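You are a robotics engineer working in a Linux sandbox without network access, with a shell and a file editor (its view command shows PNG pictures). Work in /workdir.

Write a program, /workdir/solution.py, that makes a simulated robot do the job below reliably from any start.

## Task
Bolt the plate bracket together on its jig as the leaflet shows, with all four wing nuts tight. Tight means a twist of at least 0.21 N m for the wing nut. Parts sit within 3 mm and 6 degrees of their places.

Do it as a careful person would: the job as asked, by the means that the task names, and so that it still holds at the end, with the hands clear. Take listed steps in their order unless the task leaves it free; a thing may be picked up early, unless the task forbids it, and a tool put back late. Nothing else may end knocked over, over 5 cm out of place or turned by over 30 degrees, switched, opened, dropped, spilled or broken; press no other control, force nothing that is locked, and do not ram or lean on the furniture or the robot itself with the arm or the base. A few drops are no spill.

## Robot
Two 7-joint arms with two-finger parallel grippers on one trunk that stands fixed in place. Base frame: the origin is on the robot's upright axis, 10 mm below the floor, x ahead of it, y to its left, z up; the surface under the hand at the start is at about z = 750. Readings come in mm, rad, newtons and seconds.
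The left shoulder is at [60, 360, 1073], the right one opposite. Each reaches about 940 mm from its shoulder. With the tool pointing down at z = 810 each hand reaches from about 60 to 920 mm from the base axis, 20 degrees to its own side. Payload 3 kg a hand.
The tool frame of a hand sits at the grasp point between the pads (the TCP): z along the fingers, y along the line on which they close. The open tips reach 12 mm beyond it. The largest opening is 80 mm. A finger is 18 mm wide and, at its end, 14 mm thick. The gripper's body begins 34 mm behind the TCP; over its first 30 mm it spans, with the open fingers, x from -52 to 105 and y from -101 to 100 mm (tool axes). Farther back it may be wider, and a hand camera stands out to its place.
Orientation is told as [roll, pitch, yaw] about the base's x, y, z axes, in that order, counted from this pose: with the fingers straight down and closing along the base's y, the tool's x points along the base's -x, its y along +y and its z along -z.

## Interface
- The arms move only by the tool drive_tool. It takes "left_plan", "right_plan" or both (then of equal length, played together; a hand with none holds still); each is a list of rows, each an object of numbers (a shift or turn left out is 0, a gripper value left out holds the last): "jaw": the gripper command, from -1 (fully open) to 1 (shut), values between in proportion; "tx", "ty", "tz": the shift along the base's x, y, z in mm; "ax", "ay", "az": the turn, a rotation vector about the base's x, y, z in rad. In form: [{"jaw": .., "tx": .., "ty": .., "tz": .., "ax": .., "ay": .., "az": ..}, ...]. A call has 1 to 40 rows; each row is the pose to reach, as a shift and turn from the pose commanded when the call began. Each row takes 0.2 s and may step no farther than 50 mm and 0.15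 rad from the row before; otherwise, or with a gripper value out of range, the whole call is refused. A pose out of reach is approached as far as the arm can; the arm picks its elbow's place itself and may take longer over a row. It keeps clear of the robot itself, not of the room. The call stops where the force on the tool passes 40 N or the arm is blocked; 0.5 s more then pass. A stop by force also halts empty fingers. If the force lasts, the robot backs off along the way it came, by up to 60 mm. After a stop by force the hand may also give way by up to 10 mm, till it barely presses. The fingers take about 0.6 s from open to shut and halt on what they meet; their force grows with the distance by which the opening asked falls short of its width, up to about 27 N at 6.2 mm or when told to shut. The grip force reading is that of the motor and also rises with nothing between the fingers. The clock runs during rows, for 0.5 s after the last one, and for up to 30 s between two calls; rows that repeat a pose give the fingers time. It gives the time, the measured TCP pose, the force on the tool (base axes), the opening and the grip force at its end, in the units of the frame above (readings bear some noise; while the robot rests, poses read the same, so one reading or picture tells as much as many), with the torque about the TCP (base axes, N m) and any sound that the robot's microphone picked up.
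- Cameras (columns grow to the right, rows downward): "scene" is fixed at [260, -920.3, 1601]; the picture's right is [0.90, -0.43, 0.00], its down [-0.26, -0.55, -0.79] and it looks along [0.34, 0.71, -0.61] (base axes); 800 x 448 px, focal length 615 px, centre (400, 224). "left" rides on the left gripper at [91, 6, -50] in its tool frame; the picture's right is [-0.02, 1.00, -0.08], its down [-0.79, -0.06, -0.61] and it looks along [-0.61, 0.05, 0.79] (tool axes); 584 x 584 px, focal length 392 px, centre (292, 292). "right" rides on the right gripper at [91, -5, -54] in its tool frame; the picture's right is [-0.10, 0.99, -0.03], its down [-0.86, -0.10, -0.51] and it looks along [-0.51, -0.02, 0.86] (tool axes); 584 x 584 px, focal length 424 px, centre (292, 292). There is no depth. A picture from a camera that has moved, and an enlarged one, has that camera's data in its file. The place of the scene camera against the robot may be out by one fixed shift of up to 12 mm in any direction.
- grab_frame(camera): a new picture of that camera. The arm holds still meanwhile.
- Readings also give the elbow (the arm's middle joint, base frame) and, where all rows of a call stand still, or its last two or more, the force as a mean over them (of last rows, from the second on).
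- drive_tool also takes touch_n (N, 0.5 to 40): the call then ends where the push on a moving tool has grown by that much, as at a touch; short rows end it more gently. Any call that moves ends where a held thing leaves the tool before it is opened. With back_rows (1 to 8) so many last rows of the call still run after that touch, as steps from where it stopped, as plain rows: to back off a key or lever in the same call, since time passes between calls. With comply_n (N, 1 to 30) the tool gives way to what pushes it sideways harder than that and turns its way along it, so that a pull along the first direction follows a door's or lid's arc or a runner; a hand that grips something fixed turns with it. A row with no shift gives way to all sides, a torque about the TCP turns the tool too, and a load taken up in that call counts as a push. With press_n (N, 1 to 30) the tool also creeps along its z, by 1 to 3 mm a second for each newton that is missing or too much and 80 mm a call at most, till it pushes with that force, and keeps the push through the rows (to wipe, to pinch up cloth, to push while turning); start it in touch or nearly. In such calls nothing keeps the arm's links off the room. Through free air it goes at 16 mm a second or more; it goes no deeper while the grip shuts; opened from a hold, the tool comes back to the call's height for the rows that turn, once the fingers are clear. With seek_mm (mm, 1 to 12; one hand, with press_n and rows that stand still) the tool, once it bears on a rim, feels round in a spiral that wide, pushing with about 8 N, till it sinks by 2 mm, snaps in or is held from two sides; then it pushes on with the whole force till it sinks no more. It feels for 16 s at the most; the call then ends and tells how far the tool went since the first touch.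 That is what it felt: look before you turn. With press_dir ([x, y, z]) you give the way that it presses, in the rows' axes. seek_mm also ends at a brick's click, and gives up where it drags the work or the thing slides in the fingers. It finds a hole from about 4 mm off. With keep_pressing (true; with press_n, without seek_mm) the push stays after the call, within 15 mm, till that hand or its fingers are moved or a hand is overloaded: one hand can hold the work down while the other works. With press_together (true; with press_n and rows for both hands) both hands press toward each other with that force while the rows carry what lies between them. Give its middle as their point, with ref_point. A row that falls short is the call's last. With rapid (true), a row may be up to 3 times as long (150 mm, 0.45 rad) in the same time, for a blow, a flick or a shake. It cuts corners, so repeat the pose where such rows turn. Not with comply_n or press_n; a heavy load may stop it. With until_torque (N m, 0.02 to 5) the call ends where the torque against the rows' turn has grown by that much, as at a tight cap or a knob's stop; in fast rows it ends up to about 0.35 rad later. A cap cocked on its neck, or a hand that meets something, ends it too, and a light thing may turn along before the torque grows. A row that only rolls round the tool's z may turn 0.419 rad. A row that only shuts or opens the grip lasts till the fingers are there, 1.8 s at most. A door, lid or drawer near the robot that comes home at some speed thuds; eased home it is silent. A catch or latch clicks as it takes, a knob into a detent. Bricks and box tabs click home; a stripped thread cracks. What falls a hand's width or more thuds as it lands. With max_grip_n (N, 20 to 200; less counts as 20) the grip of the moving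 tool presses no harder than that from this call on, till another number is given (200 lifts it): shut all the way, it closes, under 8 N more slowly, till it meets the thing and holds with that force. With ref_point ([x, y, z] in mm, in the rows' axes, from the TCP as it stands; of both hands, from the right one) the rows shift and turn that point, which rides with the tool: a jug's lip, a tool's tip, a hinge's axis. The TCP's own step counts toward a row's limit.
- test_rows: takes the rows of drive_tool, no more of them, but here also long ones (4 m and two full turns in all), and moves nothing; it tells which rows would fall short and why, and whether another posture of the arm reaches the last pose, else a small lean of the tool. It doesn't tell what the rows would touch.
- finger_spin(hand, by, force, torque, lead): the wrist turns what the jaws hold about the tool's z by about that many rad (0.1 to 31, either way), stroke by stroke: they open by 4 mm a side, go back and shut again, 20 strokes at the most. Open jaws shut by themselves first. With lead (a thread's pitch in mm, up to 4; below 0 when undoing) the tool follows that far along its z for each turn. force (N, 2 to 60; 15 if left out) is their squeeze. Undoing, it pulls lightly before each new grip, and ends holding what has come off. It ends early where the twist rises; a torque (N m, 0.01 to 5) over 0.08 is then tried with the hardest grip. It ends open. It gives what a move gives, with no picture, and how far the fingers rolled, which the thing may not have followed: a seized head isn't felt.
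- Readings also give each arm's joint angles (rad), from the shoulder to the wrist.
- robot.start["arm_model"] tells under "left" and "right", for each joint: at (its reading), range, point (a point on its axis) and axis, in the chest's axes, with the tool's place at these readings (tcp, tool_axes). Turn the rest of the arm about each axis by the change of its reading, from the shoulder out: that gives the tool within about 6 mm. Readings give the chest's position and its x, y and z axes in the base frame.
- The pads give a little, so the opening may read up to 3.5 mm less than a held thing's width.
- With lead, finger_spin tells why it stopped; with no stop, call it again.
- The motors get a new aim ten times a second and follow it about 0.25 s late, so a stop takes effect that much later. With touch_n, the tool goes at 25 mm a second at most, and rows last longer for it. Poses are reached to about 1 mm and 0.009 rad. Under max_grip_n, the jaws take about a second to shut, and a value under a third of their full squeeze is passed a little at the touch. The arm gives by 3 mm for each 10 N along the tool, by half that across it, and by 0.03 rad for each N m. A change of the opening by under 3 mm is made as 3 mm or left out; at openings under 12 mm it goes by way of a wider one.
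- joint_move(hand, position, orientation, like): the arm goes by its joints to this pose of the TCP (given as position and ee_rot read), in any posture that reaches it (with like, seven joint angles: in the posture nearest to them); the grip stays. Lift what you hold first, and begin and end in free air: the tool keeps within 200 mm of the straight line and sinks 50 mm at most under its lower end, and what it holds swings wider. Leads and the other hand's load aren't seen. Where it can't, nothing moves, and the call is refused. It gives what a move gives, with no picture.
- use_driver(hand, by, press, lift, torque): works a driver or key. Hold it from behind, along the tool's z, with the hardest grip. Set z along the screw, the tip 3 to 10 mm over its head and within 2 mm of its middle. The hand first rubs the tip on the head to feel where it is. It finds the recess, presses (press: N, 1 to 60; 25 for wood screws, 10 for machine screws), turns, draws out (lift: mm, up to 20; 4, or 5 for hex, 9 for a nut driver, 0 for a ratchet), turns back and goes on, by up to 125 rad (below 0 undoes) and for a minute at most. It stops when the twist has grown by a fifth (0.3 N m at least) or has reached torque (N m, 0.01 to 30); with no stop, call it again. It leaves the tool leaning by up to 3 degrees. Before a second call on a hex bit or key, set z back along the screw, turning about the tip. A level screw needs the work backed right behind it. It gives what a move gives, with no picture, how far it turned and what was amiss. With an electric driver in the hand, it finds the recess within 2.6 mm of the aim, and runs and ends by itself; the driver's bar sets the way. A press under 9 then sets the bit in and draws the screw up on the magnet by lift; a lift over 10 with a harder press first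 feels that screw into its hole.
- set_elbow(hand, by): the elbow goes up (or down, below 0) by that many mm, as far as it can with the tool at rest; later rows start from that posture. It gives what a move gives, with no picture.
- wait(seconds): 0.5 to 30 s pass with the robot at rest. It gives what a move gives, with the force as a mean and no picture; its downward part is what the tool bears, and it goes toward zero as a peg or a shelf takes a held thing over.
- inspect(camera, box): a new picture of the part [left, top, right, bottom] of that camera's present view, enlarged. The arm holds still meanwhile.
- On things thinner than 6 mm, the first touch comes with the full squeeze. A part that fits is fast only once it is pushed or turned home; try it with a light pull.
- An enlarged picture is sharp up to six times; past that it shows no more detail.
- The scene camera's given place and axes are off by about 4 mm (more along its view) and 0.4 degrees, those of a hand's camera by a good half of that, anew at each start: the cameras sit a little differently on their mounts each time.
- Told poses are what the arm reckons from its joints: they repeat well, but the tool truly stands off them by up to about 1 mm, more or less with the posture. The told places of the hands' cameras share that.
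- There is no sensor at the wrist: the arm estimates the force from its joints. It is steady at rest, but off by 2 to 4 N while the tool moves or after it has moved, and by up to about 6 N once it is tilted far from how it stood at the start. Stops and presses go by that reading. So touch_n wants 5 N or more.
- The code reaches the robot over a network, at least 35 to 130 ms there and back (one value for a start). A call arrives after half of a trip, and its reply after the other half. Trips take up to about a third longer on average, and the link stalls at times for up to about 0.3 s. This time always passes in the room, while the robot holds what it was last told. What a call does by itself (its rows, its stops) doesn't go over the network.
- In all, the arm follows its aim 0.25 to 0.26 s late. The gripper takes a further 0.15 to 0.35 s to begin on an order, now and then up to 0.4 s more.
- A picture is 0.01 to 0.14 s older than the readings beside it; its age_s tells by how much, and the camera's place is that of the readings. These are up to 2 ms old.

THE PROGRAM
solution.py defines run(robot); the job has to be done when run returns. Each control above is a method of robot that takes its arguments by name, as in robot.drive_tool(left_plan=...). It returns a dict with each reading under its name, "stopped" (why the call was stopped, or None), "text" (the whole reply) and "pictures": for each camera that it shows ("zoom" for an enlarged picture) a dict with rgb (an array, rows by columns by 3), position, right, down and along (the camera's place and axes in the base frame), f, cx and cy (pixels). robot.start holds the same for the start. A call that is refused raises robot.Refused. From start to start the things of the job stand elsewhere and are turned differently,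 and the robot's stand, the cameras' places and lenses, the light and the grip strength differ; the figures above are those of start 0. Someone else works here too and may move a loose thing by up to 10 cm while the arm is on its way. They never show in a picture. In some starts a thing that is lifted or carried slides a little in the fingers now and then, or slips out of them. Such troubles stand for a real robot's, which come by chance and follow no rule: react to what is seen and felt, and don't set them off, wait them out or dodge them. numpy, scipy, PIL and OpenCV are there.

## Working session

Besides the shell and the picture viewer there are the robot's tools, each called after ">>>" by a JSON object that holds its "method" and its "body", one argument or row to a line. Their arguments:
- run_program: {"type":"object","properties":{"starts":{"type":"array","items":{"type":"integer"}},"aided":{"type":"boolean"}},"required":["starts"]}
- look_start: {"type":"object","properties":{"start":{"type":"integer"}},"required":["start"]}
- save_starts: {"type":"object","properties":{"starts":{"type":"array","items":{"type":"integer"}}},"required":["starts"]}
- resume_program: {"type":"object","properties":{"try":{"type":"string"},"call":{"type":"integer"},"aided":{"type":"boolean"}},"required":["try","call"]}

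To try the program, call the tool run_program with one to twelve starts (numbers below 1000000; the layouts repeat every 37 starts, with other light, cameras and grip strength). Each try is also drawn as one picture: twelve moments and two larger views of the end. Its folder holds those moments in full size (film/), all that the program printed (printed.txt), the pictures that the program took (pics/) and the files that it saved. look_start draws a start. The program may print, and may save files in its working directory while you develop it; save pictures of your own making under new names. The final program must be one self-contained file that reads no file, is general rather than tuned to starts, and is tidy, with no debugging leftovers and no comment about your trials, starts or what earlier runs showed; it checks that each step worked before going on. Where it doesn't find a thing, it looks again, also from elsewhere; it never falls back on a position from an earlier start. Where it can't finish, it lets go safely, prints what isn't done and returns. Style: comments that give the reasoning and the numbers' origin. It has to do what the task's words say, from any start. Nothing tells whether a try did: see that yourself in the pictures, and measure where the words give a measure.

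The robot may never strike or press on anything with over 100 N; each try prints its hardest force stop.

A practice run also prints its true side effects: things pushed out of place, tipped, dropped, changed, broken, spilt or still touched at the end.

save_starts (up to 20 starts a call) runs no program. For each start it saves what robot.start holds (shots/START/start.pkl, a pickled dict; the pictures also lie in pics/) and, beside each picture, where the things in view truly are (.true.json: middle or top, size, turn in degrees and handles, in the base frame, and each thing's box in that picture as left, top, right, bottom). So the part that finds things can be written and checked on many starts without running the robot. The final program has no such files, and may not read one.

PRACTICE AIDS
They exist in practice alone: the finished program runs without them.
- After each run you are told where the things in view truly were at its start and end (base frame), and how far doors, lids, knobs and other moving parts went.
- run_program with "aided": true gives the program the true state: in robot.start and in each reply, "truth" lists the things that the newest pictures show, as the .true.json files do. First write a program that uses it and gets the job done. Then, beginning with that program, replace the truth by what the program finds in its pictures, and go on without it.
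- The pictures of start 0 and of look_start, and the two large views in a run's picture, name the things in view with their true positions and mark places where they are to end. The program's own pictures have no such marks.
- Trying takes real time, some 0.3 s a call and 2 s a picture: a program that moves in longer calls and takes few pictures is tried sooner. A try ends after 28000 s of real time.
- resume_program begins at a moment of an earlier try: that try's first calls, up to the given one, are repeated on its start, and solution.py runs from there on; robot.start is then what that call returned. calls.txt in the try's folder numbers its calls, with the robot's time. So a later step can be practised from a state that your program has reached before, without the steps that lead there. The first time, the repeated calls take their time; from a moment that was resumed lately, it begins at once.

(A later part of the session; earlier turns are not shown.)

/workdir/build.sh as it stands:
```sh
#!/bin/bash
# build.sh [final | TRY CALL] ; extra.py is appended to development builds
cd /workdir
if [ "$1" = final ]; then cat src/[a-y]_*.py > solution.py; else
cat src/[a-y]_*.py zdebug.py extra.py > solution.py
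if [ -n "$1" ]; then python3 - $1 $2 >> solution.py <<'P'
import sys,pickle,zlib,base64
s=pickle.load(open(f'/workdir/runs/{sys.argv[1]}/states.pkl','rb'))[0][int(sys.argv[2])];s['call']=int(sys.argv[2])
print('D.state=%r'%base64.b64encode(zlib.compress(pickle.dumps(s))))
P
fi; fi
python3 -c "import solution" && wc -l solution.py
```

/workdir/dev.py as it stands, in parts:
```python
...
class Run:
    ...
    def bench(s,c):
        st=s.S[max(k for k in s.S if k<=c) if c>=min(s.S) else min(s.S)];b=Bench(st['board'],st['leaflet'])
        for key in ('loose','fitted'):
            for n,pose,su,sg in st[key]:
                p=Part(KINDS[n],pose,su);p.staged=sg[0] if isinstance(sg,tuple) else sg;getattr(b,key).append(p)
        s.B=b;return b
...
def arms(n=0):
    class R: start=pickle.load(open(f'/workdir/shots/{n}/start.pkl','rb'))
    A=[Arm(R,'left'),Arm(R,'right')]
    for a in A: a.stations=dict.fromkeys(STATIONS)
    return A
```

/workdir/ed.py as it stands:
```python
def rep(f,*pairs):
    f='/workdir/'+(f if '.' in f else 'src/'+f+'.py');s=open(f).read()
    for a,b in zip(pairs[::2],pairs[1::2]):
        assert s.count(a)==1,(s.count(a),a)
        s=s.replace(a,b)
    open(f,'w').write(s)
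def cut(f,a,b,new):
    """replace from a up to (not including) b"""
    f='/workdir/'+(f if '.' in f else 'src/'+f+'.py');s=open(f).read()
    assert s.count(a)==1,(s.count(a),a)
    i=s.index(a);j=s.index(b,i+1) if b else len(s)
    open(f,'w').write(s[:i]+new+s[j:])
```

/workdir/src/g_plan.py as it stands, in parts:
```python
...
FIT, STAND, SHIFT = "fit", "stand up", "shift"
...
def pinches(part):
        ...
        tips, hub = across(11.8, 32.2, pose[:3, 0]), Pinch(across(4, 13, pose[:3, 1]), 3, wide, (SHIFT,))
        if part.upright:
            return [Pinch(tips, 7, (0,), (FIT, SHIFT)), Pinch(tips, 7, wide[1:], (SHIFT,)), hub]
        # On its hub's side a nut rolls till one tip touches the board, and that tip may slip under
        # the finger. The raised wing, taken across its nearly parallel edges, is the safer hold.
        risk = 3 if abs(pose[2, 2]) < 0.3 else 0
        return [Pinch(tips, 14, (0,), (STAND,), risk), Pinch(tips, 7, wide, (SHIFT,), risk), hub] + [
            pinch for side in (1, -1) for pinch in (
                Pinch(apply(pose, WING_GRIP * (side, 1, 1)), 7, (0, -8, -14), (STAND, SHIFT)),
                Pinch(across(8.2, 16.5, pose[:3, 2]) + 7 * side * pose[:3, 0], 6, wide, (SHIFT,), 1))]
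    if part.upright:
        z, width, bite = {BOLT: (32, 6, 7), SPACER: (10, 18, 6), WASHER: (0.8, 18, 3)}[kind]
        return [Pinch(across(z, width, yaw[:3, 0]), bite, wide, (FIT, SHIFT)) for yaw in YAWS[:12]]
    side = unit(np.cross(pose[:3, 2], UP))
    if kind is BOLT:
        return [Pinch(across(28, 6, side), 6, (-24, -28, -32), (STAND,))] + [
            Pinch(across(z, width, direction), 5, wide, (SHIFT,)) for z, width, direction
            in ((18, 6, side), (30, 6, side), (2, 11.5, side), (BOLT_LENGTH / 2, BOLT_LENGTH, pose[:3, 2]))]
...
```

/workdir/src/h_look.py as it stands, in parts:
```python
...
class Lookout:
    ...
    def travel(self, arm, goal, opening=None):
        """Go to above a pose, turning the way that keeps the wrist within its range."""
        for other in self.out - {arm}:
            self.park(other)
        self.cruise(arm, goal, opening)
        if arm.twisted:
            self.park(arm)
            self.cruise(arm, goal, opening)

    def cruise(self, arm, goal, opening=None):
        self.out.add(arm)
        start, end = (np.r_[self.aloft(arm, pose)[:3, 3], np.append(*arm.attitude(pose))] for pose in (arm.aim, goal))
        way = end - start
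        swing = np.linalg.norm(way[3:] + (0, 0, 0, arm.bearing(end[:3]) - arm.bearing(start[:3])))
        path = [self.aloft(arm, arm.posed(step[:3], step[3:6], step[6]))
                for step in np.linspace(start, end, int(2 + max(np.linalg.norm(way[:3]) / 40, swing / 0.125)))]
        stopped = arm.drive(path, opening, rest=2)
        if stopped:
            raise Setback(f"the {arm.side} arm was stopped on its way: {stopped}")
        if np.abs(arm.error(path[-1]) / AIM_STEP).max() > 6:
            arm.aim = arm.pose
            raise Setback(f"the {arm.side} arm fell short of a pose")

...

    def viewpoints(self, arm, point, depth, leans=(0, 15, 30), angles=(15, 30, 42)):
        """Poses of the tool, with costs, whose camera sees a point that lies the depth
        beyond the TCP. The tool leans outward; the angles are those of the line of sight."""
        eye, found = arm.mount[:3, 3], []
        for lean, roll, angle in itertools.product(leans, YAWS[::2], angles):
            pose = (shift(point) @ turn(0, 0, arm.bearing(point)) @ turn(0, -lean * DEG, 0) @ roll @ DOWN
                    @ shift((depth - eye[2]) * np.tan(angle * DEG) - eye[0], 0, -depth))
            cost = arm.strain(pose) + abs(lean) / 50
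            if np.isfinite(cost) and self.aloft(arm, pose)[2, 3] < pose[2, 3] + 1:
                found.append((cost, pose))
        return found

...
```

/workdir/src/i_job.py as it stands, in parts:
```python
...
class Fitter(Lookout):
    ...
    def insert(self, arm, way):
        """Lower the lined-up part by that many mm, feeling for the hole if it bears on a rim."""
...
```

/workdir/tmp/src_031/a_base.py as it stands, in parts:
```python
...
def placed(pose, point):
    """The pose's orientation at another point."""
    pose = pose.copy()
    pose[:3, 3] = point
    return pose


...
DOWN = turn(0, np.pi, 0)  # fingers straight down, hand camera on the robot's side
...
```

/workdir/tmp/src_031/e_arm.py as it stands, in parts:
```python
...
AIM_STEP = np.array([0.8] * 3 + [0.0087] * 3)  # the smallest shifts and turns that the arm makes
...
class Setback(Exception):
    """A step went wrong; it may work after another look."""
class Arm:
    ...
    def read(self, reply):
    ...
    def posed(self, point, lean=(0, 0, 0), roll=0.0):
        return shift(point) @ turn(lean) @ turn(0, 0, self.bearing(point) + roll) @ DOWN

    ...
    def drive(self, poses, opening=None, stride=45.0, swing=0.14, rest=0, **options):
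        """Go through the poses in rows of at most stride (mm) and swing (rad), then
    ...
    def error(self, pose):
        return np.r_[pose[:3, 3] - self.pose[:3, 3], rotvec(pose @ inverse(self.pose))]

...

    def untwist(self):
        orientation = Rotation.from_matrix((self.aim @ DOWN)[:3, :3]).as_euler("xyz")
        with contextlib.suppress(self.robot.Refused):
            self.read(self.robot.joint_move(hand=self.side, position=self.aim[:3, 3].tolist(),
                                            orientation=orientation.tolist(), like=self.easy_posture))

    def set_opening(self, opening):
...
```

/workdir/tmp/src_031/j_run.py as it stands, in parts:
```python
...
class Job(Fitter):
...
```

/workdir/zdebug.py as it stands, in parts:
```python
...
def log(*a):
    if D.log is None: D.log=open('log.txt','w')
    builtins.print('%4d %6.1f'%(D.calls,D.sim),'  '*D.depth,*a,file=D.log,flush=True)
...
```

```bash
cd /workdir && Q=' ' ./tr 034 115 212 216;  Q=' ' ./tr 034 121 160 164; for s in 115 121 89 52; do grep -h -B9 "didn't take\|isn't where\|isn't as" runs/034_start$s/log.txt | grep -v "settle_at\|check_hold w\| pick $" | cut -c1-220 | head -24; echo; done
```

```text
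212 431.6 l at [-182.3 -345.3 96.4] r29 err [-0.2 -0.1 -0.4] [-0.1 -0.2 0.1] F [-3.1 1.1 0.5] -0.05 w 31.5 q [0.4 0.7 0.2 1.7 -0.2 0.8 0.6] 
213 434.3 l at [-147. -298. 97.1] r24 err [11.7 17.7 0.6] [1.8 14.5 0.2] F [-0.8 2.7 -0.7] 0.11 w 31.5 q [0.4 1.4 0.3 0.5 -0. 2. 0.4] 
214 435.3 l at [-146.8 -297.8 97.2] r24 err [-0.2 -0.2 -0.1] [0. 0.1 -0. ] F [-0.6 2.9 -1.2] 0.14 w 31.5 q [0.4 1.4 0.3 0.5 -0. 2. 0.4] 
215 438.3 l at [-20.2 -240.2 96.8] r14 err [0. 0.2 -0.7] [0. -0.2 0.2] F [-1.8 0. -0.2] -0.02 w 31.5 q [0.2 0.9 0.2 1.3 -0.2 0.9 0.3] 
160 321.1 l at [-183.4 -344.3 22.9] r24 err [-0.2 -0.2 -0.1] [-0.2 0.1 -0.3] F [-0.9 -1. 0.5] -0.13 w 31.2 q [0.7 1. 0.2 1.3 -0.3 0.8 0.6] 
161 323.0 l at [-183.8 -344.5 96.1] r24 err [0.2 0. -0.3] [-0.2 0.1 -0.3] F [0.4 -2. 1. ] -0.13 w 31.2 q [0.7 0.8 0.3 1.4 -0.2 0.9 0.5] 
162 325.5 l at [-152.7 -226.9 97. ] r15 err [22.3 63.3 0.7] [8.3 17.7 0.3] F [-0.7 2. 2. ] 0.17 w 31.2 q [0.6 1.4 0.2 0.4 -0.1 2. 0.3] 
163 326.5 l at [-152.5 -227.3 97.3] r15 err [-0.2 0.4 -0.3] [0. 0.1 0. ] F [-0.6 1.9 2.4] 0.19 w 31.2 q [0.6 1.4 0.2 0.4 -0.1 2. 0.3] 
164 329.4 l at [-139.6 -240.6 96.2] r15 err [-0.4 0.6 -0.4] [0.3 -0.2 0.2] F [0.3 -0.5 1.3] -0.1 w 31.2 q [0.6 0.7 0.2 1.6 -0.2 0.8 0.4] 
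  91  173.3    identify -> [-99.53 139.43   8.4 ] bolt [-101.98  135.98    0.38] t0.2 y0.8 [0.78, 0.31, 0.14, 0.29] (1.4s)
  94  177.0    identify -> [-183.5    85.07    8.35] spacer [-183.35   86.91    0.48] t0.2 y-7.0 [0.22, 0.93, 0.74, 0.2] (1.4s)
  94  177.0  survey -> [] (25.8s)
  94  177.0  move -> none (5.0s)
  94  177.0  move -> stand up wing nut at [ -19.37 -359.69    6.5 ] t89.8 y-45.9 cost 2.47 grip 0.00 R [ -42.38 -361.17   13.03] lean14 roll-4 (1.4s)
  99  198.2  measure -> right [ -18.55 -359.87    5.85] t90.1 y-45.9 [0.88] (0.5s)
  99  198.2  move -> stand up wing nut at [ -18.55 -359.87    6.52] t90.1 y-45.9 cost 2.47 grip 0.00 R [ -41.55 -361.34   13.03] lean14 roll-4 (1.2s)
 103  206.5    lower -> 0.66 R [ -41.55 -361.34   13.03] lean14 roll-4 (0.0s)
 105  210.1  !! Trying the fingers didn't take the wing nut as planned

  89  163.8  measure -> right [-208.38 -265.92    6.84] t89.7 y-9.4 [0.88] (0.5s)
  89  163.8  move -> stand up wing nut at [-208.37 -265.92    6.5 ] t89.7 y-9.4 cost 2.98 grip 0.00 R [-225.98 -280.78   13.02] lean14 roll20 (3.6s)
  93  175.7    lower -> 2.11 R [-225.98 -280.78   13.02] lean14 roll20 (0.0s)
  96  180.3  pick -> w 7.8 hold [-19.36  -4.21  13.73] (0.1s)
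  98  184.5  check_hold -> [-7.45  0.03 -5.52] [ -0.25 -16.94  -1.36] [0.71] (0.2s)
 101  192.1  lower -> -0.09 R [-200.64 -148.31   31.89] lean70 roll130 (0.0s)
 104  195.6  identify -> [-199.84 -139.48   10.88] None [0.68] (1.0s)
 104  195.6  !! Trying the wing nut isn't where it was let go

  99  175.5    identify -> [ 99.87 -98.73   8.01] spacer [ 96.83 -91.84   0.22] t0.2 y5.7 [0.38, 0.94, 0.82, 0.36] (2.1s)
 104  189.0    identify -> [-236.69  -43.9    -0.92] bolt [-218.61  -42.49    0.2 ] t0.3 y-0.5 [0.85, 0.33, 0.19, 0.38] (1.8s)
 104  189.0  survey -> [] (26.0s)
 104  189.0  move -> stand up wing nut at [ -33.74 -300.11    6.5 ] t89.8 y1.0 cost 2.76 grip 0.00 R [ -18.49 -317.38   13.03] lean14 roll108 (1.8s)
 108  200.9  measure -> right [ -34.15 -299.68    6.56] t89.8 y1.4 [0.88] (0.5s)
 108  200.9  move -> stand up wing nut at [ -34.15 -299.68    6.5 ] t89.8 y1.4 cost 2.76 grip 0.00 R [ -18.77 -316.83   13.03] lean14 roll108 (1.6s)
 112  210.9    lower -> 0.99 R [ -18.77 -316.83   13.03] lean14 roll108 (0.0s)
 113  212.2    . drive_tool {} F [0.2, 1.1, 4.9] T [-0.13, 0.0, 0.1] w 0.0 at [ -18.16 -316.84   14.72] ['stops so far: 1, the hardest at 40 N', 'stopped in row 2 (right hand): the force on the tool passed its limit at 4
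 114  213.6  !! Trying the fingers didn't take the wing nut as planned
--
 182  371.4    lower -> 0.04 R [-192.22 -147.6    14.55] lean14 roll-72 (0.0s)
 185  376.6  pick -> w 8.0 hold [-19.84  -3.25  13.29] (0.1s)
 187  384.1  check_hold -> [0.07 0.4  0.07] [0.14 0.46 0.57] [0.74] (0.0s)
 189  387.3  lower -> -0.16 R [-184.13  233.16   27.94] lean60 roll116 (0.0s)
 192  390.7  identify -> [-179.9  239.8   10.8] wing nut [-182.35  235.26    0.39] t2.0 y74.7 [0.87] (0.6s)
 192  390.7  TRIAL 90 s-17 w8/8.0 => 2
 197  408.1  measure -> left [-182.71  235.2    -0.03] t0.5 y74.6 [0.8] (0.5s)
 199  411.6  !! Trying the wing nut isn't as it was seen

  95  181.7    identify -> [-223.85 -123.84    8.25] wing nut [-216.73 -104.33    6.87] t89.7 y21.8 [0.3, 0.33, 0.2, 0.89] (1.5s)
  98  186.5    identify -> [ 120.7  -119.28   -0.82] wing nut [ 117.44 -115.78   -8.62] t0.4 y119.0 [0.23, 0.33, 0.39, 0.75] (1.5s)
 105  196.0    identify -> [ 99.49 -86.53   8.07] spacer [ 98.14 -90.86   0.13] t0.1 y5.8 [0.24, 0.99, 0.8, 0.22] (1.2s)
 138  249.4  survey -> ['bolt'] (19.5s)
 138  249.4  move -> stand up wing nut at [ -31.87 -298.96    6.5 ] t89.9 y2.0 cost 2.72 grip 0.00 R [ -16.35 -315.97   13.04] lean14 roll108 (1.8s)
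 143  262.7  measure -> right [ -32.13 -299.45    6.95] t89.8 y2.2 [0.82] (0.5s)
 143  262.7  move -> stand up wing nut at [ -32.12 -299.45    6.5 ] t89.8 y2.2 cost 2.72 grip 0.00 R [ -16.52 -316.39   13.04] lean14 roll109 (1.8s)
 147  271.1    lower -> 1.12 R [ -16.52 -316.39   13.04] lean14 roll109 (0.0s)
 149  274.8  !! Trying the fingers didn't take the wing nut as planned
--
 416  893.2  pick -> w 31.4 hold [ 0.08  0.01 17.09] (0.1s)
 419  900.1  lower -> 0.22 R [-186.4  -156.65   16.22] lean54 roll115 (0.0s)
 422  903.5  identify -> [-179.91 -159.78   11.34] wing nut [-177.01 -161.25    6.75] t90.1 y-117.0 [0.88] (0.5s)
 422  903.5  TIPPED 90
 422  903.5  move -> stand up wing nut at [-177.01 -161.25    6.51] t90.1 y-117.0 cost 2.38 grip 0.00 L [-185.88 -139.97   13.04] lean14 roll-15 (2.0s)
 427  922.9  measure -> left [-177.21 -161.48    6.46] t89.7 y-117.0 [0.84] (0.5s)
 427  922.9  move -> stand up wing nut at [-177.21 -161.48    6.5 ] t89.7 y-117.0 cost 2.38 grip 0.00 L [-186.06 -140.21   13.04] lean14 roll-15 (1.3s)
 431  931.0    lower -> 0.60 L [-186.06 -140.21   13.04] lean14 roll-15 (0.0s)
 433  934.7  !! Trying the fingers didn't take the wing nut as planned
```

```bash
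cd /workdir && ls runs/034_start89 | grep -v '^d0' ; ls runs/034_start89/film; grep -h "STOP" runs/034_start89/trace.txt | cut -c1-220 | head; grep -h "STOP" runs/034_start52/trace.txt | cut -c1-220 | head; grep -c . runs/034_start89/trace.txt; grep -h 'fell short' runs/0[23]*/log.txt | wc -l; grep -l 'fell short' runs/0[23]*/log.txt
```

```text
calls.txt
film
film.png
log.txt
pics
printed.txt
solution.py
states.pkl
trace.txt
00_0s.png
01_61s.png
02_103s.png
03_167s.png
04_237s.png
05_370s.png
06_520s.png
07_759s.png
08_892s.png
09_1104s.png
10_1293s.png
11_1551s.png
113 212.2 r at [ -18.2 -316.8   14.7] r108 step [0. 0. 0.] err [-0.6  0.1 -1.7] [-0.1 -0.1 -0.1] F [0.2 1.1 4.9] 0.1 w 0.0 q [-0.5  0.7  0.5  2.  -0.2  0.6 -1.8] STOP
222 450.1 l at [-151.6  259.5   31.4] r-15 step [  0.   0. -14.] err [ -0.3  -2.  -13.6] [ 0.2  0.7 -0.4] F [0.  5.9 6.6] 0.3 w 31.5 q [ 0.2  0.9 -0.   1.6 -0.1  1.6 -0.1] STOP
261 522.7 l at [-174.7  134.8   27.3] r-28 step [  0.   0. -14.] err [ -0.5   0.6 -10.9] [ 0.4  0.1 -0.1] F [0.6 0.9 2.6] 0.0 w 31.5 q [ 0.4  0.8  0.1  1.7 -0.3  1.6 -0.2] STOP
262 523.9 l at [-174.5  134.8   26.8] r-28 step [ -0.5   0.6 -10.9] err [ -0.7   0.6 -10.4] [ 0.6  0.2 -0.1] F [0.  0.8 4.4] 0.08 w 31.5 q [ 0.4  0.8  0.1  1.7 -0.3  1.6 -0.2] STOP
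319 648.3 r at [-177.8 -191.5   34.6] r45 step [  0.   0. -14.] err [ -0.9  -1.6 -18. ] [-0.1  1.   0.2] F [1.2 0.5 5.2] 0.03 w 31.5 q [ 1.3  0.9 -0.7  1.9  0.   1.3 -0.7] STOP
414 866.0 l at [-174.5 -138.2   20.6] r64 step [  0.   0. -14.] err [-0.2  0.4 -4.6] [-0.1 -0.2  0.1] F [1.8 0.3 1.4] 0.12 w 31.5 q [0.3 1.1 0.4 1.3 0.3 1.4 0.8] STOP
415 867.3 l at [-174.3 -138.7   19.2] r64 step [-0.2  0.4 -4.6] err [-0.4  0.9 -3.2] [-0.5  0.4  0. ] F [ 0.9 -1.9  3.9] 0.05 w 31.5 q [0.3 1.1 0.4 1.3 0.3 1.4 0.8] STOP
470 973.6 l at [-174.7  137.8   20.8] r-9 step [  0.   0. -14.] err [ 0.  -0.4 -5. ] [ 0.5  0.4 -0.1] F [2.5 2.6 6. ] 0.2 w 31.5 q [ 0.2  0.9  0.3  1.6 -0.3  1.6  0.1] STOP
471 974.8 l at [-174.2  137.7   20.4] r-9 step [ 0.  -0.4 -5. ] err [-0.4 -0.2 -4.6] [0.7 0.9 0.2] F [1.1 2.4 6.4] 0.12 w 31.5 q [ 0.2  0.9  0.3  1.6 -0.3  1.6  0.1] STOP
514 1082.8 l at [-153.2  257.3   32.2] r-28 step [  0.   0. -14.] err [ -1.7  -0.1 -17.2] [ 1.4  2.  -0. ] F [-0.2  0.5  2.6] 0.11 w 31.5 q [ 0.1  0.8  0.1  1.7 -0.4  1.5 -0.2] STOP
302 645.4 l at [-175.8  238.    31.6] r-20 step [  0.   0. -14.] err [  2.2  -1.  -15.6] [ 0.2  1.1 -0.2] F [-4.4  1.1  1.8] -0.23 w 31.4 q [ 0.1  0.8  0.1  1.7 -0.3  1.6 -0.1] STOP
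466 1004.4 l at [-175.4  240.    31. ] r-4 step [  0.   0. -14.] err [  1.8  -1.  -15.2] [0.5 0.7 0.3] F [-5.8  1.6  5.3] -0.28 w 31.4 q [ 0.1  0.8  0.   1.7 -0.1  1.6 -0. ] STOP
559 1201.2 l at [-173.   160.3   32.7] r20 step [  0.   0. -14.] err [  0.2   0.5 -16.7] [-0.3  1.2 -0.4] F [-3.7 -1.1  9. ] -0.14 w 31.4 q [0.  0.8 0.2 1.7 0.1 1.5 0.3] STOP
613 1320.1 r at [-186.8 -137.9   24.8] r128 step [  0.   0. -14.] err [-0.2 -0.6 -9. ] [-0.9 -0.4 -0.1] F [ 0.4 -1.3 -0.5] -0.13 w 31.4 q [ 1.4  0.6 -0.7  2.4 -1.7  0.5 -0.2] STOP
614 1321.2 r at [-187.1 -137.8   25.2] r127 step [-0.2 -0.6 -9. ] err [ 0.1 -0.7 -9.4] [-0.7 -0.   0.2] F [ 0.4 -1.3  0.1] -0.16 w 31.4 q [ 1.4  0.6 -0.7  2.4 -1.7  0.5 -0.2] STOP
652 1404.6 r at [-174.  -314.9   28.9] r19 step [  0.   0. -14.] err [ -0.8  -0.9 -12.6] [-0.2  0.5  0.1] F [-1.  -1.2  3. ] -0.35 w 31.4 q [ 0.2  0.7  0.2  1.9 -0.3  1.5 -0.1] STOP
690 1481.8 l at [-174.7  240.    31.5] r-2 step [  0.   0. -14.] err [  1.8  -0.7 -15.3] [ 0.8  1.  -0.1] F [-3.6  0.1  3.8] -0.22 w 31.4 q [ 0.4  0.8 -0.2  1.7  0.1  1.6 -0.1] STOP
503
74
runs/025_start38/log.txt
runs/034_start115/log.txt
runs/034_start121/log.txt
runs/034_start47/log.txt
```

```bash
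cd /workdir && for s in 115 121 89 47 52; do grep -h -A2 "lower ->.*lean14" runs/034_start$s/log.txt | grep "lower\|pick ->\|didn't" | sed -E 's/ +/ /g' | cut -c1-70 | paste - - | awk '{print $1,$5,$6,$7,$8,$9,$10,$11,$12,$13,$14,$15,$16,$17,$18,$19,$20}'; echo; done; ./tr 034 89 110 116; ./tr 034 52 145 150;  ./tr 034 52 429 434; ./tr 034 115 101 106
```

```text
103 0.66 R [ -41.55 -361.34 13.03] lean14 roll-4 (0.0s 105 210.1 !! Trying the fingers didn't
114 -0.50 R [ -18.47 -376. 14.61] lean14 roll66 (0.0s) 117 232.6 pick -> w 8.0 hold
153 0.08 L [-194.22 -304.38 15.12] lean14 roll-81 (0.0 156 321.0 pick -> w 7.6 hold [-19.26
190 0.05 R [-144.17 -234.31 14.56] lean14 roll69 (0.0s 193 394.7 pick -> w 8.0 hold [-19.61

93 2.11 R [-225.98 -280.78 13.02] lean14 roll20 (0.0s) 96 180.3 pick -> w 7.8 hold [-19.36
117 0.67 L [ -36.94 -155.04 14.52] lean14 roll-162 (0. 120 235.0 pick -> w 7.8 hold
135 0.36 L [-206.45 -20.31 14.5 ] lean14 roll-47 (0.0s 138 270.3 pick -> w 7.8 hold

112 0.99 R [ -18.77 -316.83 13.03] lean14 roll108 (0.0 114 213.6 !! Trying the fingers didn't
123 -0.07 R [ -45.87 -304.72 14.48] lean14 roll24 (0.0 126 236.8 pick -> w 8.0 hold
182 0.04 R [-192.22 -147.6 14.55] lean14 roll-72 (0.0s 185 376.6 pick -> w 8.0 hold [-19.84
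233 0.06 L [-144.25 269.63 14.64] lean14 roll-166 (0.0 236 476.3 pick -> w 8.0 hold [-19.2
292 0.05 R [-181.98 125.25 14.7 ] lean14 roll51 (0.0s) 295 592.9 pick -> w 8.0 hold
332 -0.39 L [-165.2 -187.96 14.59] lean14 roll-87 (0.0 335 687.9 pick -> w 8.0 hold [-19.18
445 -0.10 L [-164.94 -140.3 14.51] lean14 roll-119 (0. 448 934.4 pick -> w 8.0 hold [-19.77
483 -0.21 R [-161.68 145.69 14.68] lean14 roll131 (0. 486 1012.7 pick -> w 8.0 hold [-18.88
563 -0.27 L [-163.85 274.72 14.96] lean14 roll-98 (0. 566 1181.8 pick -> w 8.0 hold [-20.09
674 0.45 R [-165.55 137.57 14.61] lean14 roll140 (0.0 677 1422.2 pick -> w 8.0 hold [-19.15

96 1.29 R [-225.97 -278.81 13.02] lean14 roll20 (0.0s) 99 201.2 pick -> w 8.2 hold [-19.72
115 0.17 R [ -36.07 -153.04 14.75] lean14 roll139 (0.0 118 245.1 pick -> w 8.2 hold
134 -0.01 L [-205.89 -17.61 14.37] lean14 roll-47 (0.0 137 286.6 pick -> w 8.2 hold [-19.72

147 1.12 R [ -16.52 -316.39 13.04] lean14 roll109 (0.0 149 274.8 !! Trying the fingers didn't
176 0.35 R [-221.67 -125.18 15.37] lean14 roll37 (0.0s 179 337.7 pick -> w 7.6 hold [-19.71
212 -0.50 L [-187.71 -183.18 14.44] lean14 roll-13 (0. 215 416.3 pick -> w 7.8 hold [-19.38
333 -0.20 R [-170.7 228.22 14.62] lean14 roll95 (0.0s) 336 719.1 pick -> w 8.1 hold [-19.1
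392 0.06 R [-176.45 145.4 15.04] lean14 roll74 (0.0s) 395 842.1 pick -> w 7.8 hold [-19.62
431 0.60 L [-186.06 -140.21 13.04] lean14 roll-15 (0.0 433 934.7 !! Trying the fingers didn't take
442 -0.75 L [-190.1 -168.41 14.69] lean14 roll62 (0.0s 445 963.1 pick -> w 7.8 hold [-19.23
495 0.27 L [-183.85 254.67 14.64] lean14 roll-95 (0.0 498 1071.1 pick -> w 8.1 hold [-19.84
533 -0.46 R [-161.57 162.77 14.67] lean14 roll119 (0. 536 1153.6 pick -> w 7.8 hold [-19.26
589 0.34 R [-166.65 155.32 14.57] lean14 roll128 (0.0 592 1280.0 pick -> w 8.1 hold [-19.18
627 0.20 L [-189.39 -125.26 14.64] lean14 roll-4 (0.0 630 1359.4 pick -> w 8.1 hold [-19.49

111 209.4 r at [-18.6 -316.9 26.1] r108 err [-0.2 0.1 0.9] [0. -0. -0.] F [0.6 1.4 0.6] 0.08 w 16.0 
112 210.9 r at [-18.3 -316.5 14. ] r108 err [-0.5 -0.3 -1. ] [0. 0. 0.] F [0.6 3. 3.7] 0.18 w 16.0 
113 212.2 r at [-18.2 -316.8 14.7] r108 err [-0.6 0.1 -1.7] [-0.1 -0.1 -0.1] F [0.2 1.1 4.9] 0.1 w 0.0 STOP
114 213.6 r at [-18.2 -316.8 14.6] r108 err [0. 0. 0.1] [0. 0. 0.] F [0.3 0.7 0.9] 0.03 w 16.0 
115 215.6 r at [-18.5 -317. 92.8] r108 err [0.3 0.1 -0. ] [0. 0. 0.1] F [2.3 2.3 -0.1] -0.12 w 16.0 
116 220.2 r at [-30.6 -310.6 119.9] r120 err [0.4 -0.2 0.3] [0.2 0.2 0.1] F [2.1 2.7 -0.3] -0.12 w 69.8 
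146 269.5 r at [-16.6 -316.7 27.4] r109 err [0.1 0.3 -0.3] [0.1 -0.2 -0. ] F [0.6 -0.8 0.3] 0.15 w 16.2 
147 271.1 r at [-16.1 -316.4 14.2] r109 err [-0.4 0.1 -1.1] [0. -0. -0.] F [0.3 0. 3.5] 0.16 w 16.2 
148 272.7 r at [-15.5 -316.4 14.8] r109 err [-1. 0.1 -1.7] [-0. 0.1 0. ] F [1.7 -0.5 5. ] -0.05 w 0.0 
149 274.8 r at [-15.4 -316.2 15.1] r109 err [-1.1 -0. -2. ] [0. -0. -0.] F [1. 0.4 -0.2] -0.04 w 16.0 
150 276.8 r at [-17.1 -316.6 93.4] r109 err [0.6 0.2 -0.6] [-0. 0.1 0. ] F [1.3 -0.5 -1.5] -0.09 w 16.0 
430 929.4 l at [-186.4 -140.4 25.9] r-15 err [0.4 0.1 1.1] [0.2 -0.2 0. ] F [0.2 0.9 -1.3] -0.03 w 15.7 
431 931.0 l at [-185.5 -139.4 13.6] r-15 err [-0.6 -0.8 -0.6] [0. -0.1 -0. ] F [-0.1 2. 1.8] -0.04 w 15.7 
432 932.6 l at [-186.1 -140.1 14.7] r-15 err [0.1 -0.1 -1.7] [0.1 -0.1 -0. ] F [-0.8 0.8 2.5] -0.06 w 0.0 
433 934.7 l at [-186.1 -139.9 14.9] r-15 err [0.1 -0.3 -1.9] [0. -0.1 -0.1] F [-0.2 1. -2.8] -0.08 w 16.0 
434 936.7 l at [-185.9 -139.8 91.9] r-15 err [-0.2 -0.4 0.7] [0. -0.1 -0.1] F [0.1 0.1 -1.8] -0.02 w 16.0 
102 205.0 r at [-41.3 -361.7 26.2] r-4 err [-0.3 0.3 0.8] [0.1 -0. -0. ] F [1.1 -2.6 0.5] 0.14 w 16.3 
103 206.5 r at [-41.1 -361.4 13.7] r-4 err [-0.5 -0. -0.7] [0. -0. -0.1] F [0.3 -2.7 3.9] 0.06 w 16.3 
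104 208.1 r at [-41. -360.8 15. ] r-4 err [-0.5 -0.6 -2. ] [-0. 0.1 -0.1] F [0.1 -1.8 5.6] 0.02 w 0.0 
105 210.1 r at [-41.2 -360.8 15.1] r-4 err [-0.3 -0.6 -2.1] [0. -0. -0.1] F [-0.3 -2.6 0.5] 0.03 w 16.0 
106 212.1 r at [-41.7 -361.5 92.4] r-4 err [0.1 0.2 0.5] [0. -0.1 -0.1] F [0.5 -0.1 -0.2] -0.12 w 16.0 
```

```bash
cd /workdir && ls runs/034_start89/d01[012]* runs/034_start52/d01[45]* runs/034_start52/d04[23]* runs/034_start115/d01[01]* | tr '\n' ' '
```

```text
runs/034_start115/d0101.jpg runs/034_start115/d0108.jpg runs/034_start115/d0110.jpg runs/034_start115/d0112.jpg runs/034_start115/d0119.jpg runs/034_start52/d0141.jpg runs/034_start52/d0143.jpg runs/034_start52/d0145.jpg runs/034_start52/d0152.jpg runs/034_start52/d0154.jpg runs/034_start52/d0156.jpg runs/034_start52/d0422.jpg runs/034_start52/d0425.jpg runs/034_start52/d0427.jpg runs/034_start52/d0429.jpg runs/034_start52/d0436.jpg runs/034_start52/d0438.jpg runs/034_start89/d0101.jpg runs/034_start89/d0103.jpg runs/034_start89/d0104.jpg runs/034_start89/d0106.jpg runs/034_start89/d0108.jpg runs/034_start89/d0110.jpg runs/034_start89/d0117.jpg runs/034_start89/d0119.jpg runs/034_start89/d0121.jpg 
```

```bash
cd /workdir && cat > tmp/e.py <<'E'
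import sys;sys.path.insert(0,'/workdir')
from ed import *
rep('g_plan','''(0, -8, -14), (STAND, SHIFT)),
''','''(0, -8, -14), (STAND, SHIFT), 4 * (side * pose[2, 0] < -0.1)),
''')
rep('e_arm','''    def untwist(self):
        orientation = Rotation.from_matrix((self.aim @ DOWN)[:3, :3]).as_euler("xyz")
        with contextlib.suppress(self.robot.Refused):
            self.read(self.robot.joint_move(hand=self.side, position=self.aim[:3, 3].tolist(),
                                            orientation=orientation.tolist(), like=self.easy_posture))
''','''    def untwist(self, pose):
        """Go to a pose by the joints, in the posture nearest to the easy one."""
        orientation = Rotation.from_matrix((pose @ DOWN)[:3, :3]).as_euler("xyz")
        with contextlib.suppress(self.robot.Refused):
            stopped = self.read(self.robot.joint_move(hand=self.side, position=pose[:3, 3].tolist(),
                                                      orientation=orientation.tolist(), like=self.easy_posture))
            self.aim = self.pose if stopped else pose

    def reached(self, pose):
        """Whether the tool has come to a pose. If not, it is to go on from where it is."""
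        there = np.abs(self.error(pose) / AIM_STEP).max() < 6
        self.aim = self.aim if there else self.pose
        return there
''')
cut('h_look','        self.cruise(arm, goal, opening)\n        if arm.twisted:','    def cruise','''        self.cruise(arm, goal, opening)
        if not arm.reached(arm.aim) or arm.twisted:
            self.park(arm)
            self.cruise(arm, goal, opening)
            if not arm.reached(arm.aim):
                raise Setback(f"the {arm.side} arm fell short of a pose")

''')
cut('h_look','        stopped = arm.drive(path, opening, rest=2)','    def viewpoints','''        if stopped := arm.drive(path, opening, rest=2):
            raise Setback(f"the {arm.side} arm was stopped on its way: {stopped}")

    def park(self, arm):
        """Go aside and up. There a twisted arm has room to swing back."""
        x, y, _ = arm.shoulder
        pose = arm.posed(np.array([x + 380, 1.6 * y, self.bench.level + 260]))
        self.cruise(arm, pose)
        if not arm.reached(pose):
            arm.drive([placed(arm.aim, (*arm.aim[:2, 3], pose[2, 3]))], rest=2)
        if not arm.reached(pose) or abs(arm.joints[2]) > 0.8:
            arm.untwist(pose)
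        if not arm.reached(pose):
            raise Setback(f"the {arm.side} arm can't be brought aside")
        self.out.discard(arm)

''')
E
python3 tmp/e.py; cp extra.py tmp/extra_nuts.py
cat > extra.py <<'E'
def work(j):
    L=j.arms[0];j.out={L}
    log(L.joints);j.park(L);log(L.joints,L.pose[:3,3],L.width)
    raise SystemExit
Job.work=work
E
./build.sh; grep -n . runs/034_start47/calls.txt | sed -n '139,143p' | cut -c1-150;  W=190 ./lg 031 119 690 1030 "settle_at\|check_hold w" | head -150
```

```text
2189 solution.py
139:139 292.0 s inspect
140:140 301.8 s drive_tool
141:141 302.7 s drive_tool
142:142 303.7 s drive_tool
143:143 306.3 s drive_tool
690 measure -> right [-1.8 -89.7 52.45] t0.3 y-108.6 [0.73]
690 note_fitted -> wing nut 16 real 2808
690 choose wing nut [-30. 50.2]
690 move -> shift wing nut at [-5.9 -282.3 6.53] t90.2 y179.5 cost 4.1 grip 0.0 R [1.1 -274.2 12.61] lean0 roll-20
690 move -> stand up wing nut at [-137.3 -355.3 6.66] t91.5 y27.8 cost 2.9 grip 0.0 R [-129.9 -369.3 11.22] lean0 roll104
690 move -> stand up wing nut at [-238.2 -189.9 0.25] t87.9 y37.3 cost 3.3 grip 1.4 R [-228.6 -202.5 11.19] lean0 roll87
694 measure -> right [-138.9 -354.3 6.41] t90.3 y27.7 [0.85]
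694 move -> stand up wing nut at [-138.9 -354.3 6.53] t90.3 y27.7 cost 3.2 grip 0.5 R [-131.6 -368.3 11.22] lean0 roll104
698 lower -> 0.9 R [-131.6 -368.3 11.22] lean0 roll104
701 pick -> w 30.3 hold [-15.6 0.0 5.63]
703 check_hold -> [0.1 -0.2 0.26] [0.8 0.2 -0.99] [0.87]
705 lower -> -0.2 R [-181.5 -0.1 20.16] lean60 roll126
708 identify -> [-180.2 0.1 10.67] wing nut [-185.1 0.5 0.29] t1.3 y69.7 [0.82]
708 choose wing nut [-30. 50.2]
708 move -> fit wing nut at [-185.1 0.5 0.14] t1.3 y69.7 cost 0.0 grip 0.0 L [-185.2 0.2 16.59] lean0 roll9
713 measure -> left [-184.6 -0.4 -0.34] t0.3 y69.1 [0.66]
713 move -> fit wing nut at [-184.6 -0.4 0.03] t0.3 y69.1 cost 0.0 grip 0.0 L [-184.7 -0.5 16.76] lean0 roll8
715 !! Trying again: the wing nut isn't as it was seen.
718 see_jig -> left [0.3 -0.4 0. ] t0.0 y-0.3 [0.85]
722 measure -> left None [0.04]
722 survey 
722 survey -> ['wing nut']
722 survey 
728 identify -> [-86.8 -10.6 8.39] wing nut [-89.3 0.9 0.47] t0.8 y84.3 [0.8]
728 survey -> []
728 choose wing nut [-30. 50.2]
728 move -> shift wing nut at [-5.9 -282.3 6.53] t90.2 y179.5 cost 4.1 grip 0.0 R [1.1 -274.2 12.61] lean0 roll-20
728 move -> stand up wing nut at [-238.2 -189.9 0.25] t87.9 y37.3 cost 3.3 grip 1.4 R [-228.6 -202.5 11.19] lean0 roll87
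728 move -> fit wing nut at [-89.3 0.9 0.09] t0.8 y84.3 cost 0.0 grip 0.0 L [-89.4 1.0 16.79] lean0 roll19
732 measure -> left [-89.5 1.0 -0.1 ] t0.4 y84.5 [0.78]
732 move -> fit wing nut at [-89.5 1.0 0.04] t0.4 y84.5 cost 0.0 grip 0.0 L [-89.6 0.9 16.77] lean0 roll19
736 lower -> 0.2 L [-89.6 0.9 16.77] lean0 roll19
739 pick -> w 31.3 hold [-0.0 -0.0 16.65]
741 check_hold -> [0.2 -0.0 -0.66] [0.5 0.0 -0.09] [0.9]
742 line_up -> part at [-0.6 -29.2 58.15] t0.2 y139.4 [0.9, 0.71]
750 . {'until_torque': 0.45} F [-0.1, 1.6, 1.3] T [0.14, 0.09, 0.2] w 11.1 at [-0.5 -30.2 76.13] 
751 stroke -> False seen ['[-0.8 -31.3 54.37] t0.6 y74.7'] [0.76] now [-0.1 -30.1 54.06] t0.0 y-3.8
755 . {'until_torque': 0.45} F [0.0, -0.3, -0.8] T [0.55, 0.28, 0.14] w 14.3 at [0.1 -30.1 76.23] 
756 stroke -> False seen ['[-0.4 -30.3 54.25] t0.3 y2.8'] [0.87] now [-0.1 -30.1 53.56] t0.0 y-177.2
760 . {'until_torque': 0.45} F [-0.8, -0.2, -0.4] T [0.18, 0.14, 0.2] w 14.3 at [-0.4 -30.1 75.53] 
761 stroke -> False seen ['[0.3 -30.3 53.75] t0.8 y14.3'] [0.77] now [-0.1 -30.1 53.06] t0.0 y-165.7
765 . {'until_torque': 0.45} F [-0.9, -1.4, -0.7] T [0.35, -0.01, 0.18] w 14.3 at [-0.5 -29.9 75.53] 
766 stroke -> False seen ['[-0.0 -30.1 53.39] t0.3 y26.2'] [0.87] now [-0.1 -30.1 52.56] t0.0 y-153.8
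770 . {'until_torque': 0.45} F [-0.2, -0.4, 0.7] T [0.33, 0.18, 0.18] w 14.2 at [-0.4 -29.7 74.23] 
771 stroke -> False seen ['[-0.5 -30.4 52.81] t0.8 y37.9'] [0.83] now [-0.1 -30.1 52.06] t0.0 y-142.1
775 . {'until_torque': 0.45} F [0.1, -1.0, -0.2] T [0.31, 0.37, 0.03] w 14.2 at [-0.2 -30.0 73.63] 
776 stroke -> False seen ['[0.4 -29.5 52.39] t0.2 y49.5'] [0.84] now [-0.1 -30.1 51.56] t0.0 y-130.5
780 . {'until_torque': 0.45} F [0.6, 0.5, -0.5] T [0.15, 0.3, 0.09] w 14.2 at [-0.7 -30.4 73.33] 
781 stroke -> False seen ['[0.1 -29.4 51.6 ] t0.6 y59.6'] [0.69] now [-0.1 -30.1 51.06] t0.0 y-120.4
781 fit -> ['[0.1 -29.4 51.6 ] t0.6 y59.6'] [0.69]
781 choose wing nut [-30. 50.2]
785 measure -> left [-1.0 -30.5 52.56] t0.2 y-108.4 [0.82]
785 note_fitted -> wing nut 17 real 3183
785 choose wing nut [30. 50.2]
785 move -> shift wing nut at [-5.9 -282.3 6.53] t90.2 y179.5 cost 4.2 grip 0.0 R [1.1 -274.2 12.61] lean0 roll-20
785 move -> stand up wing nut at [-238.2 -189.9 0.25] t87.9 y37.3 cost 3.3 grip 1.4 R [-228.6 -202.5 11.19] lean0 roll87
790 measure -> right [-239.3 -189. -3.29] t81.5 y39.1 [0.74]
790 move -> shift wing nut at [-239.3 -189. -2.79] t81.5 y39.1 cost 6.0 grip 1.8 R [-229.6 -191.5 11.2 ] lean0 roll174
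794 . {'touch_n': 8.0} F [-0.3, 0.0, -2.7] T [0.26, 0.06, 0.12] w 24.3 at [-229.6 -191.9 12.08] ['stops so far: 1, the hardest at 40 N', 'stopped in row 4 (right hand): the force on the tool
795 lower -> 0.7 R [-229.6 -191.5 11.2 ] lean0 roll174
797 . {} F [0.2, 0.7, -2.2] T [0.09, 0.06, -0.01] w 0.0 at [-229.5 -191.4 17.18] ['stops so far: 1, the hardest at 40 N', 'stopped in row 3 (right hand): the held thing left the tool
798 !! Trying again: the fingers didn't take the wing nut as planned.
801 see_jig -> right [-1.4 0.8 -0. ] t0.0 y0.4 [0.59]
805 measure -> right None [0.02]
805 survey 
805 survey -> ['wing nut']
805 survey 
825 identify -> [173.7 -264.5 -0.65] None [0.31]
836 identify -> [185.2 156.1 -0.66] None [0.4]
861 survey -> ['wing nut']
861 choose wing nut [30. 50.2]
861 move -> shift wing nut at [-5.9 -282.3 6.53] t90.2 y179.5 cost 4.2 grip 0.0 R [1.1 -274.2 12.61] lean0 roll-20
866 measure -> right [-6.5 -282.7 6.4 ] t90.3 y178.5 [0.88]
866 move -> shift wing nut at [-6.5 -282.7 6.54] t90.3 y178.5 cost 4.2 grip 0.0 R [-13.0 -274.3 14.55] lean0 roll-22
870 lower -> 0.0 R [-13.0 -274.3 14.55] lean0 roll-22
873 pick -> w 10.8 hold [-6.9 -8.2 7.94]
875 check_hold -> [1.0 0.0 -1.19] [1.4 -6.1 1.48] [0.42]
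877 lower -> 0.6 R [-20.1 -185.9 13.8 ] lean0 roll60
880 identify -> [-19.6 -180.3 7.57] wing nut [-16.4 -176.3 6.86] t89.7 y-62.0 [0.87]
880 choose wing nut [30. 50.2]
880 move -> stand up wing nut at [-16.4 -176.3 6.49] t89.7 y-62.0 cost 3.0 grip 0.3 R [-30.4 -183.7 11.21] lean0 roll-1
884 measure -> right [-16.2 -176. 6.44] t89.9 y-62.3 [0.81]
884 move -> stand up wing nut at [-16.2 -176. 6.49] t89.9 y-62.3 cost 3.0 grip 0.3 R [-30.1 -183.3 11.21] lean0 roll-1
888 . {'touch_n': 8.0} F [0.4, 0.4, 0.2] T [-0.01, 0.11, 0.2] w 39.3 at [-30.5 -183.2 12.19] ['stops so far: 1, the hardest at 40 N', 'stopped in row 4 (right hand): the force on the tool ch
889 lower -> 0.9 R [-30.1 -183.3 11.21] lean0 roll-1
892 pick -> w 30.3 hold [-16.0 -0.0 5.71]
894 check_hold -> [0.0 0.1 0.08] [0. -0.0 0.03] [0.82]
896 lower -> -0.3 R [-181.0 0.1 20.44] lean60 roll126
899 identify -> [-180.2 0.0 10.6 ] wing nut [-185.3 0.1 0.63] t2.5 y108.7 [0.79]
899 choose wing nut [30. 50.2]
899 move -> fit wing nut at [-185.3 0.1 0.29] t2.5 y108.7 cost 0.0 grip 0.0 L [-185.0 -0.1 16.44] lean0 roll48
904 measure -> left [-184.7 -0.7 -0.31] t0.3 y108.6 [0.72]
904 move -> fit wing nut at [-184.7 -0.7 0.04] t0.3 y108.6 cost 0.0 grip 0.0 L [-184.7 -0.7 16.75] lean0 roll48
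908 lower -> -0.6 L [-184.7 -0.7 16.75] lean0 roll48
911 pick -> w 31.3 hold [0.1 0.1 16.19]
913 check_hold -> [0.4 0.2 -0.11] [-0.1 -0.2 -0.11] [0.87]
914 line_up -> part at [-0.9 29.0 58.55] t0.6 y144.3 [0.87, 0.84]
922 . {'until_torque': 0.45} F [1.1, -1.2, -1.8] T [0.39, 0.15, 0.19] w 15.1 at [-0.2 29.8 76.84] ['stops so far: 1, the hardest at 40 N']
923 stroke -> False seen ['[-0.8 29.2 55.33] t0.2 y81.9'] [0.85] now [-0.3 30.0 54.7 ] t0.0 y1.0
927 . {'until_torque': 0.45} F [-1.6, -2.1, -1.4] T [0.51, 0.0, 0.34] w 14.2 at [-0.0 29.5 76.44] ['stops so far: 1, the hardest at 40 N']
928 stroke -> False seen ['[-0.3 29.3 54.77] t0.4 y7.3'] [0.81] now [-0.3 30.0 54.2 ] t0.0 y-172.7
933 . {'until_torque': 0.45} F [1.3, 0.2, -0.7] T [0.3, 0.13, 0.18] w 14.6 at [-0.5 30.4 76.14] ['stops so far: 1, the hardest at 40 N']
934 stroke -> False seen ['[-0.6 29.5 54.62] t0.4 y18.9'] [0.89] now [-0.3 30.0 53.7 ] t0.0 y-161.1
938 . {'until_torque': 0.45} F [-0.1, -0.9, -1.1] T [0.28, 0.03, -0.06] w 14.0 at [-0.0 29.1 75.64] ['stops so far: 1, the hardest at 40 N']
939 stroke -> False seen ['[-1.1 29.6 54.04] t0.7 y4.0'] [0.78] now [-0.3 30.0 53.2 ] t0.0 y-176.0
943 . {'until_torque': 0.45} F [-0.9, 0.5, 0.2] T [0.18, -0.22, 0.24] w 14.2 at [0.1 29.5 75.24] ['stops so far: 1, the hardest at 40 N']
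944 stroke -> False seen ['[-0.2 29.4 53.56] t0.5 y15.5'] [0.84] now [-0.3 30.0 52.7 ] t0.0 y-164.5
948 . {'until_torque': 0.45} F [0.8, -1.3, 0.3] T [0.43, 0.31, 0.17] w 13.9 at [0.3 30.1 74.44] ['stops so far: 1, the hardest at 40 N']
949 stroke -> False seen ['[-0.5 29.6 53.17] t0.6 y27.7'] [0.82] now [-0.3 30.0 52.2 ] t0.0 y-152.3
953 . {'until_torque': 0.45} F [-1.0, -0.9, -0.6] T [0.41, -0.24, -0.01] w 14.0 at [-0.4 29.3 73.74] ['stops so far: 1, the hardest at 40 N']
954 stroke -> False seen ['[-0.7 29.4 52.66] t0.5 y38.4'] [0.86] now [-0.3 30.0 51.7 ] t0.0 y-141.6
954 fit -> ['[-0.7 29.4 52.66] t0.5 y38.4'] [0.86]
954 choose wing nut [30. 50.2]
958 measure -> left [-0.6 29.4 51.98] t0.4 y-129.9 [0.78]
958 note_fitted -> wing nut 18 real 3745
958 survey 
958 survey -> ['wing nut']
958 survey 
962 identify -> [-91.7 -283.1 8.4 ] None [0.18]
973 identify -> [44.1 -290.1 13.29] None [0.39]
974 identify -> [42.4 -342.4 8.44] None [0.3]
983 identify -> [175.0 -265.8 -0.64] None [0.32]
994 identify -> [185.3 156.7 -0.67] None [0.32]
1012 identify -> [94.2 -387.4 8.48] None [0.36]
1019 survey -> ['wing nut']
1019 choose wing nut [90. 50.2]
1019 !! Trying again: no wing nut was found that can be taken.
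1022 see_jig -> left [0.2 -0.4 0. ] t0.0 y-0.3 [0.86]
1022 survey 
1022 survey -> ['wing nut']
1022 survey 
```

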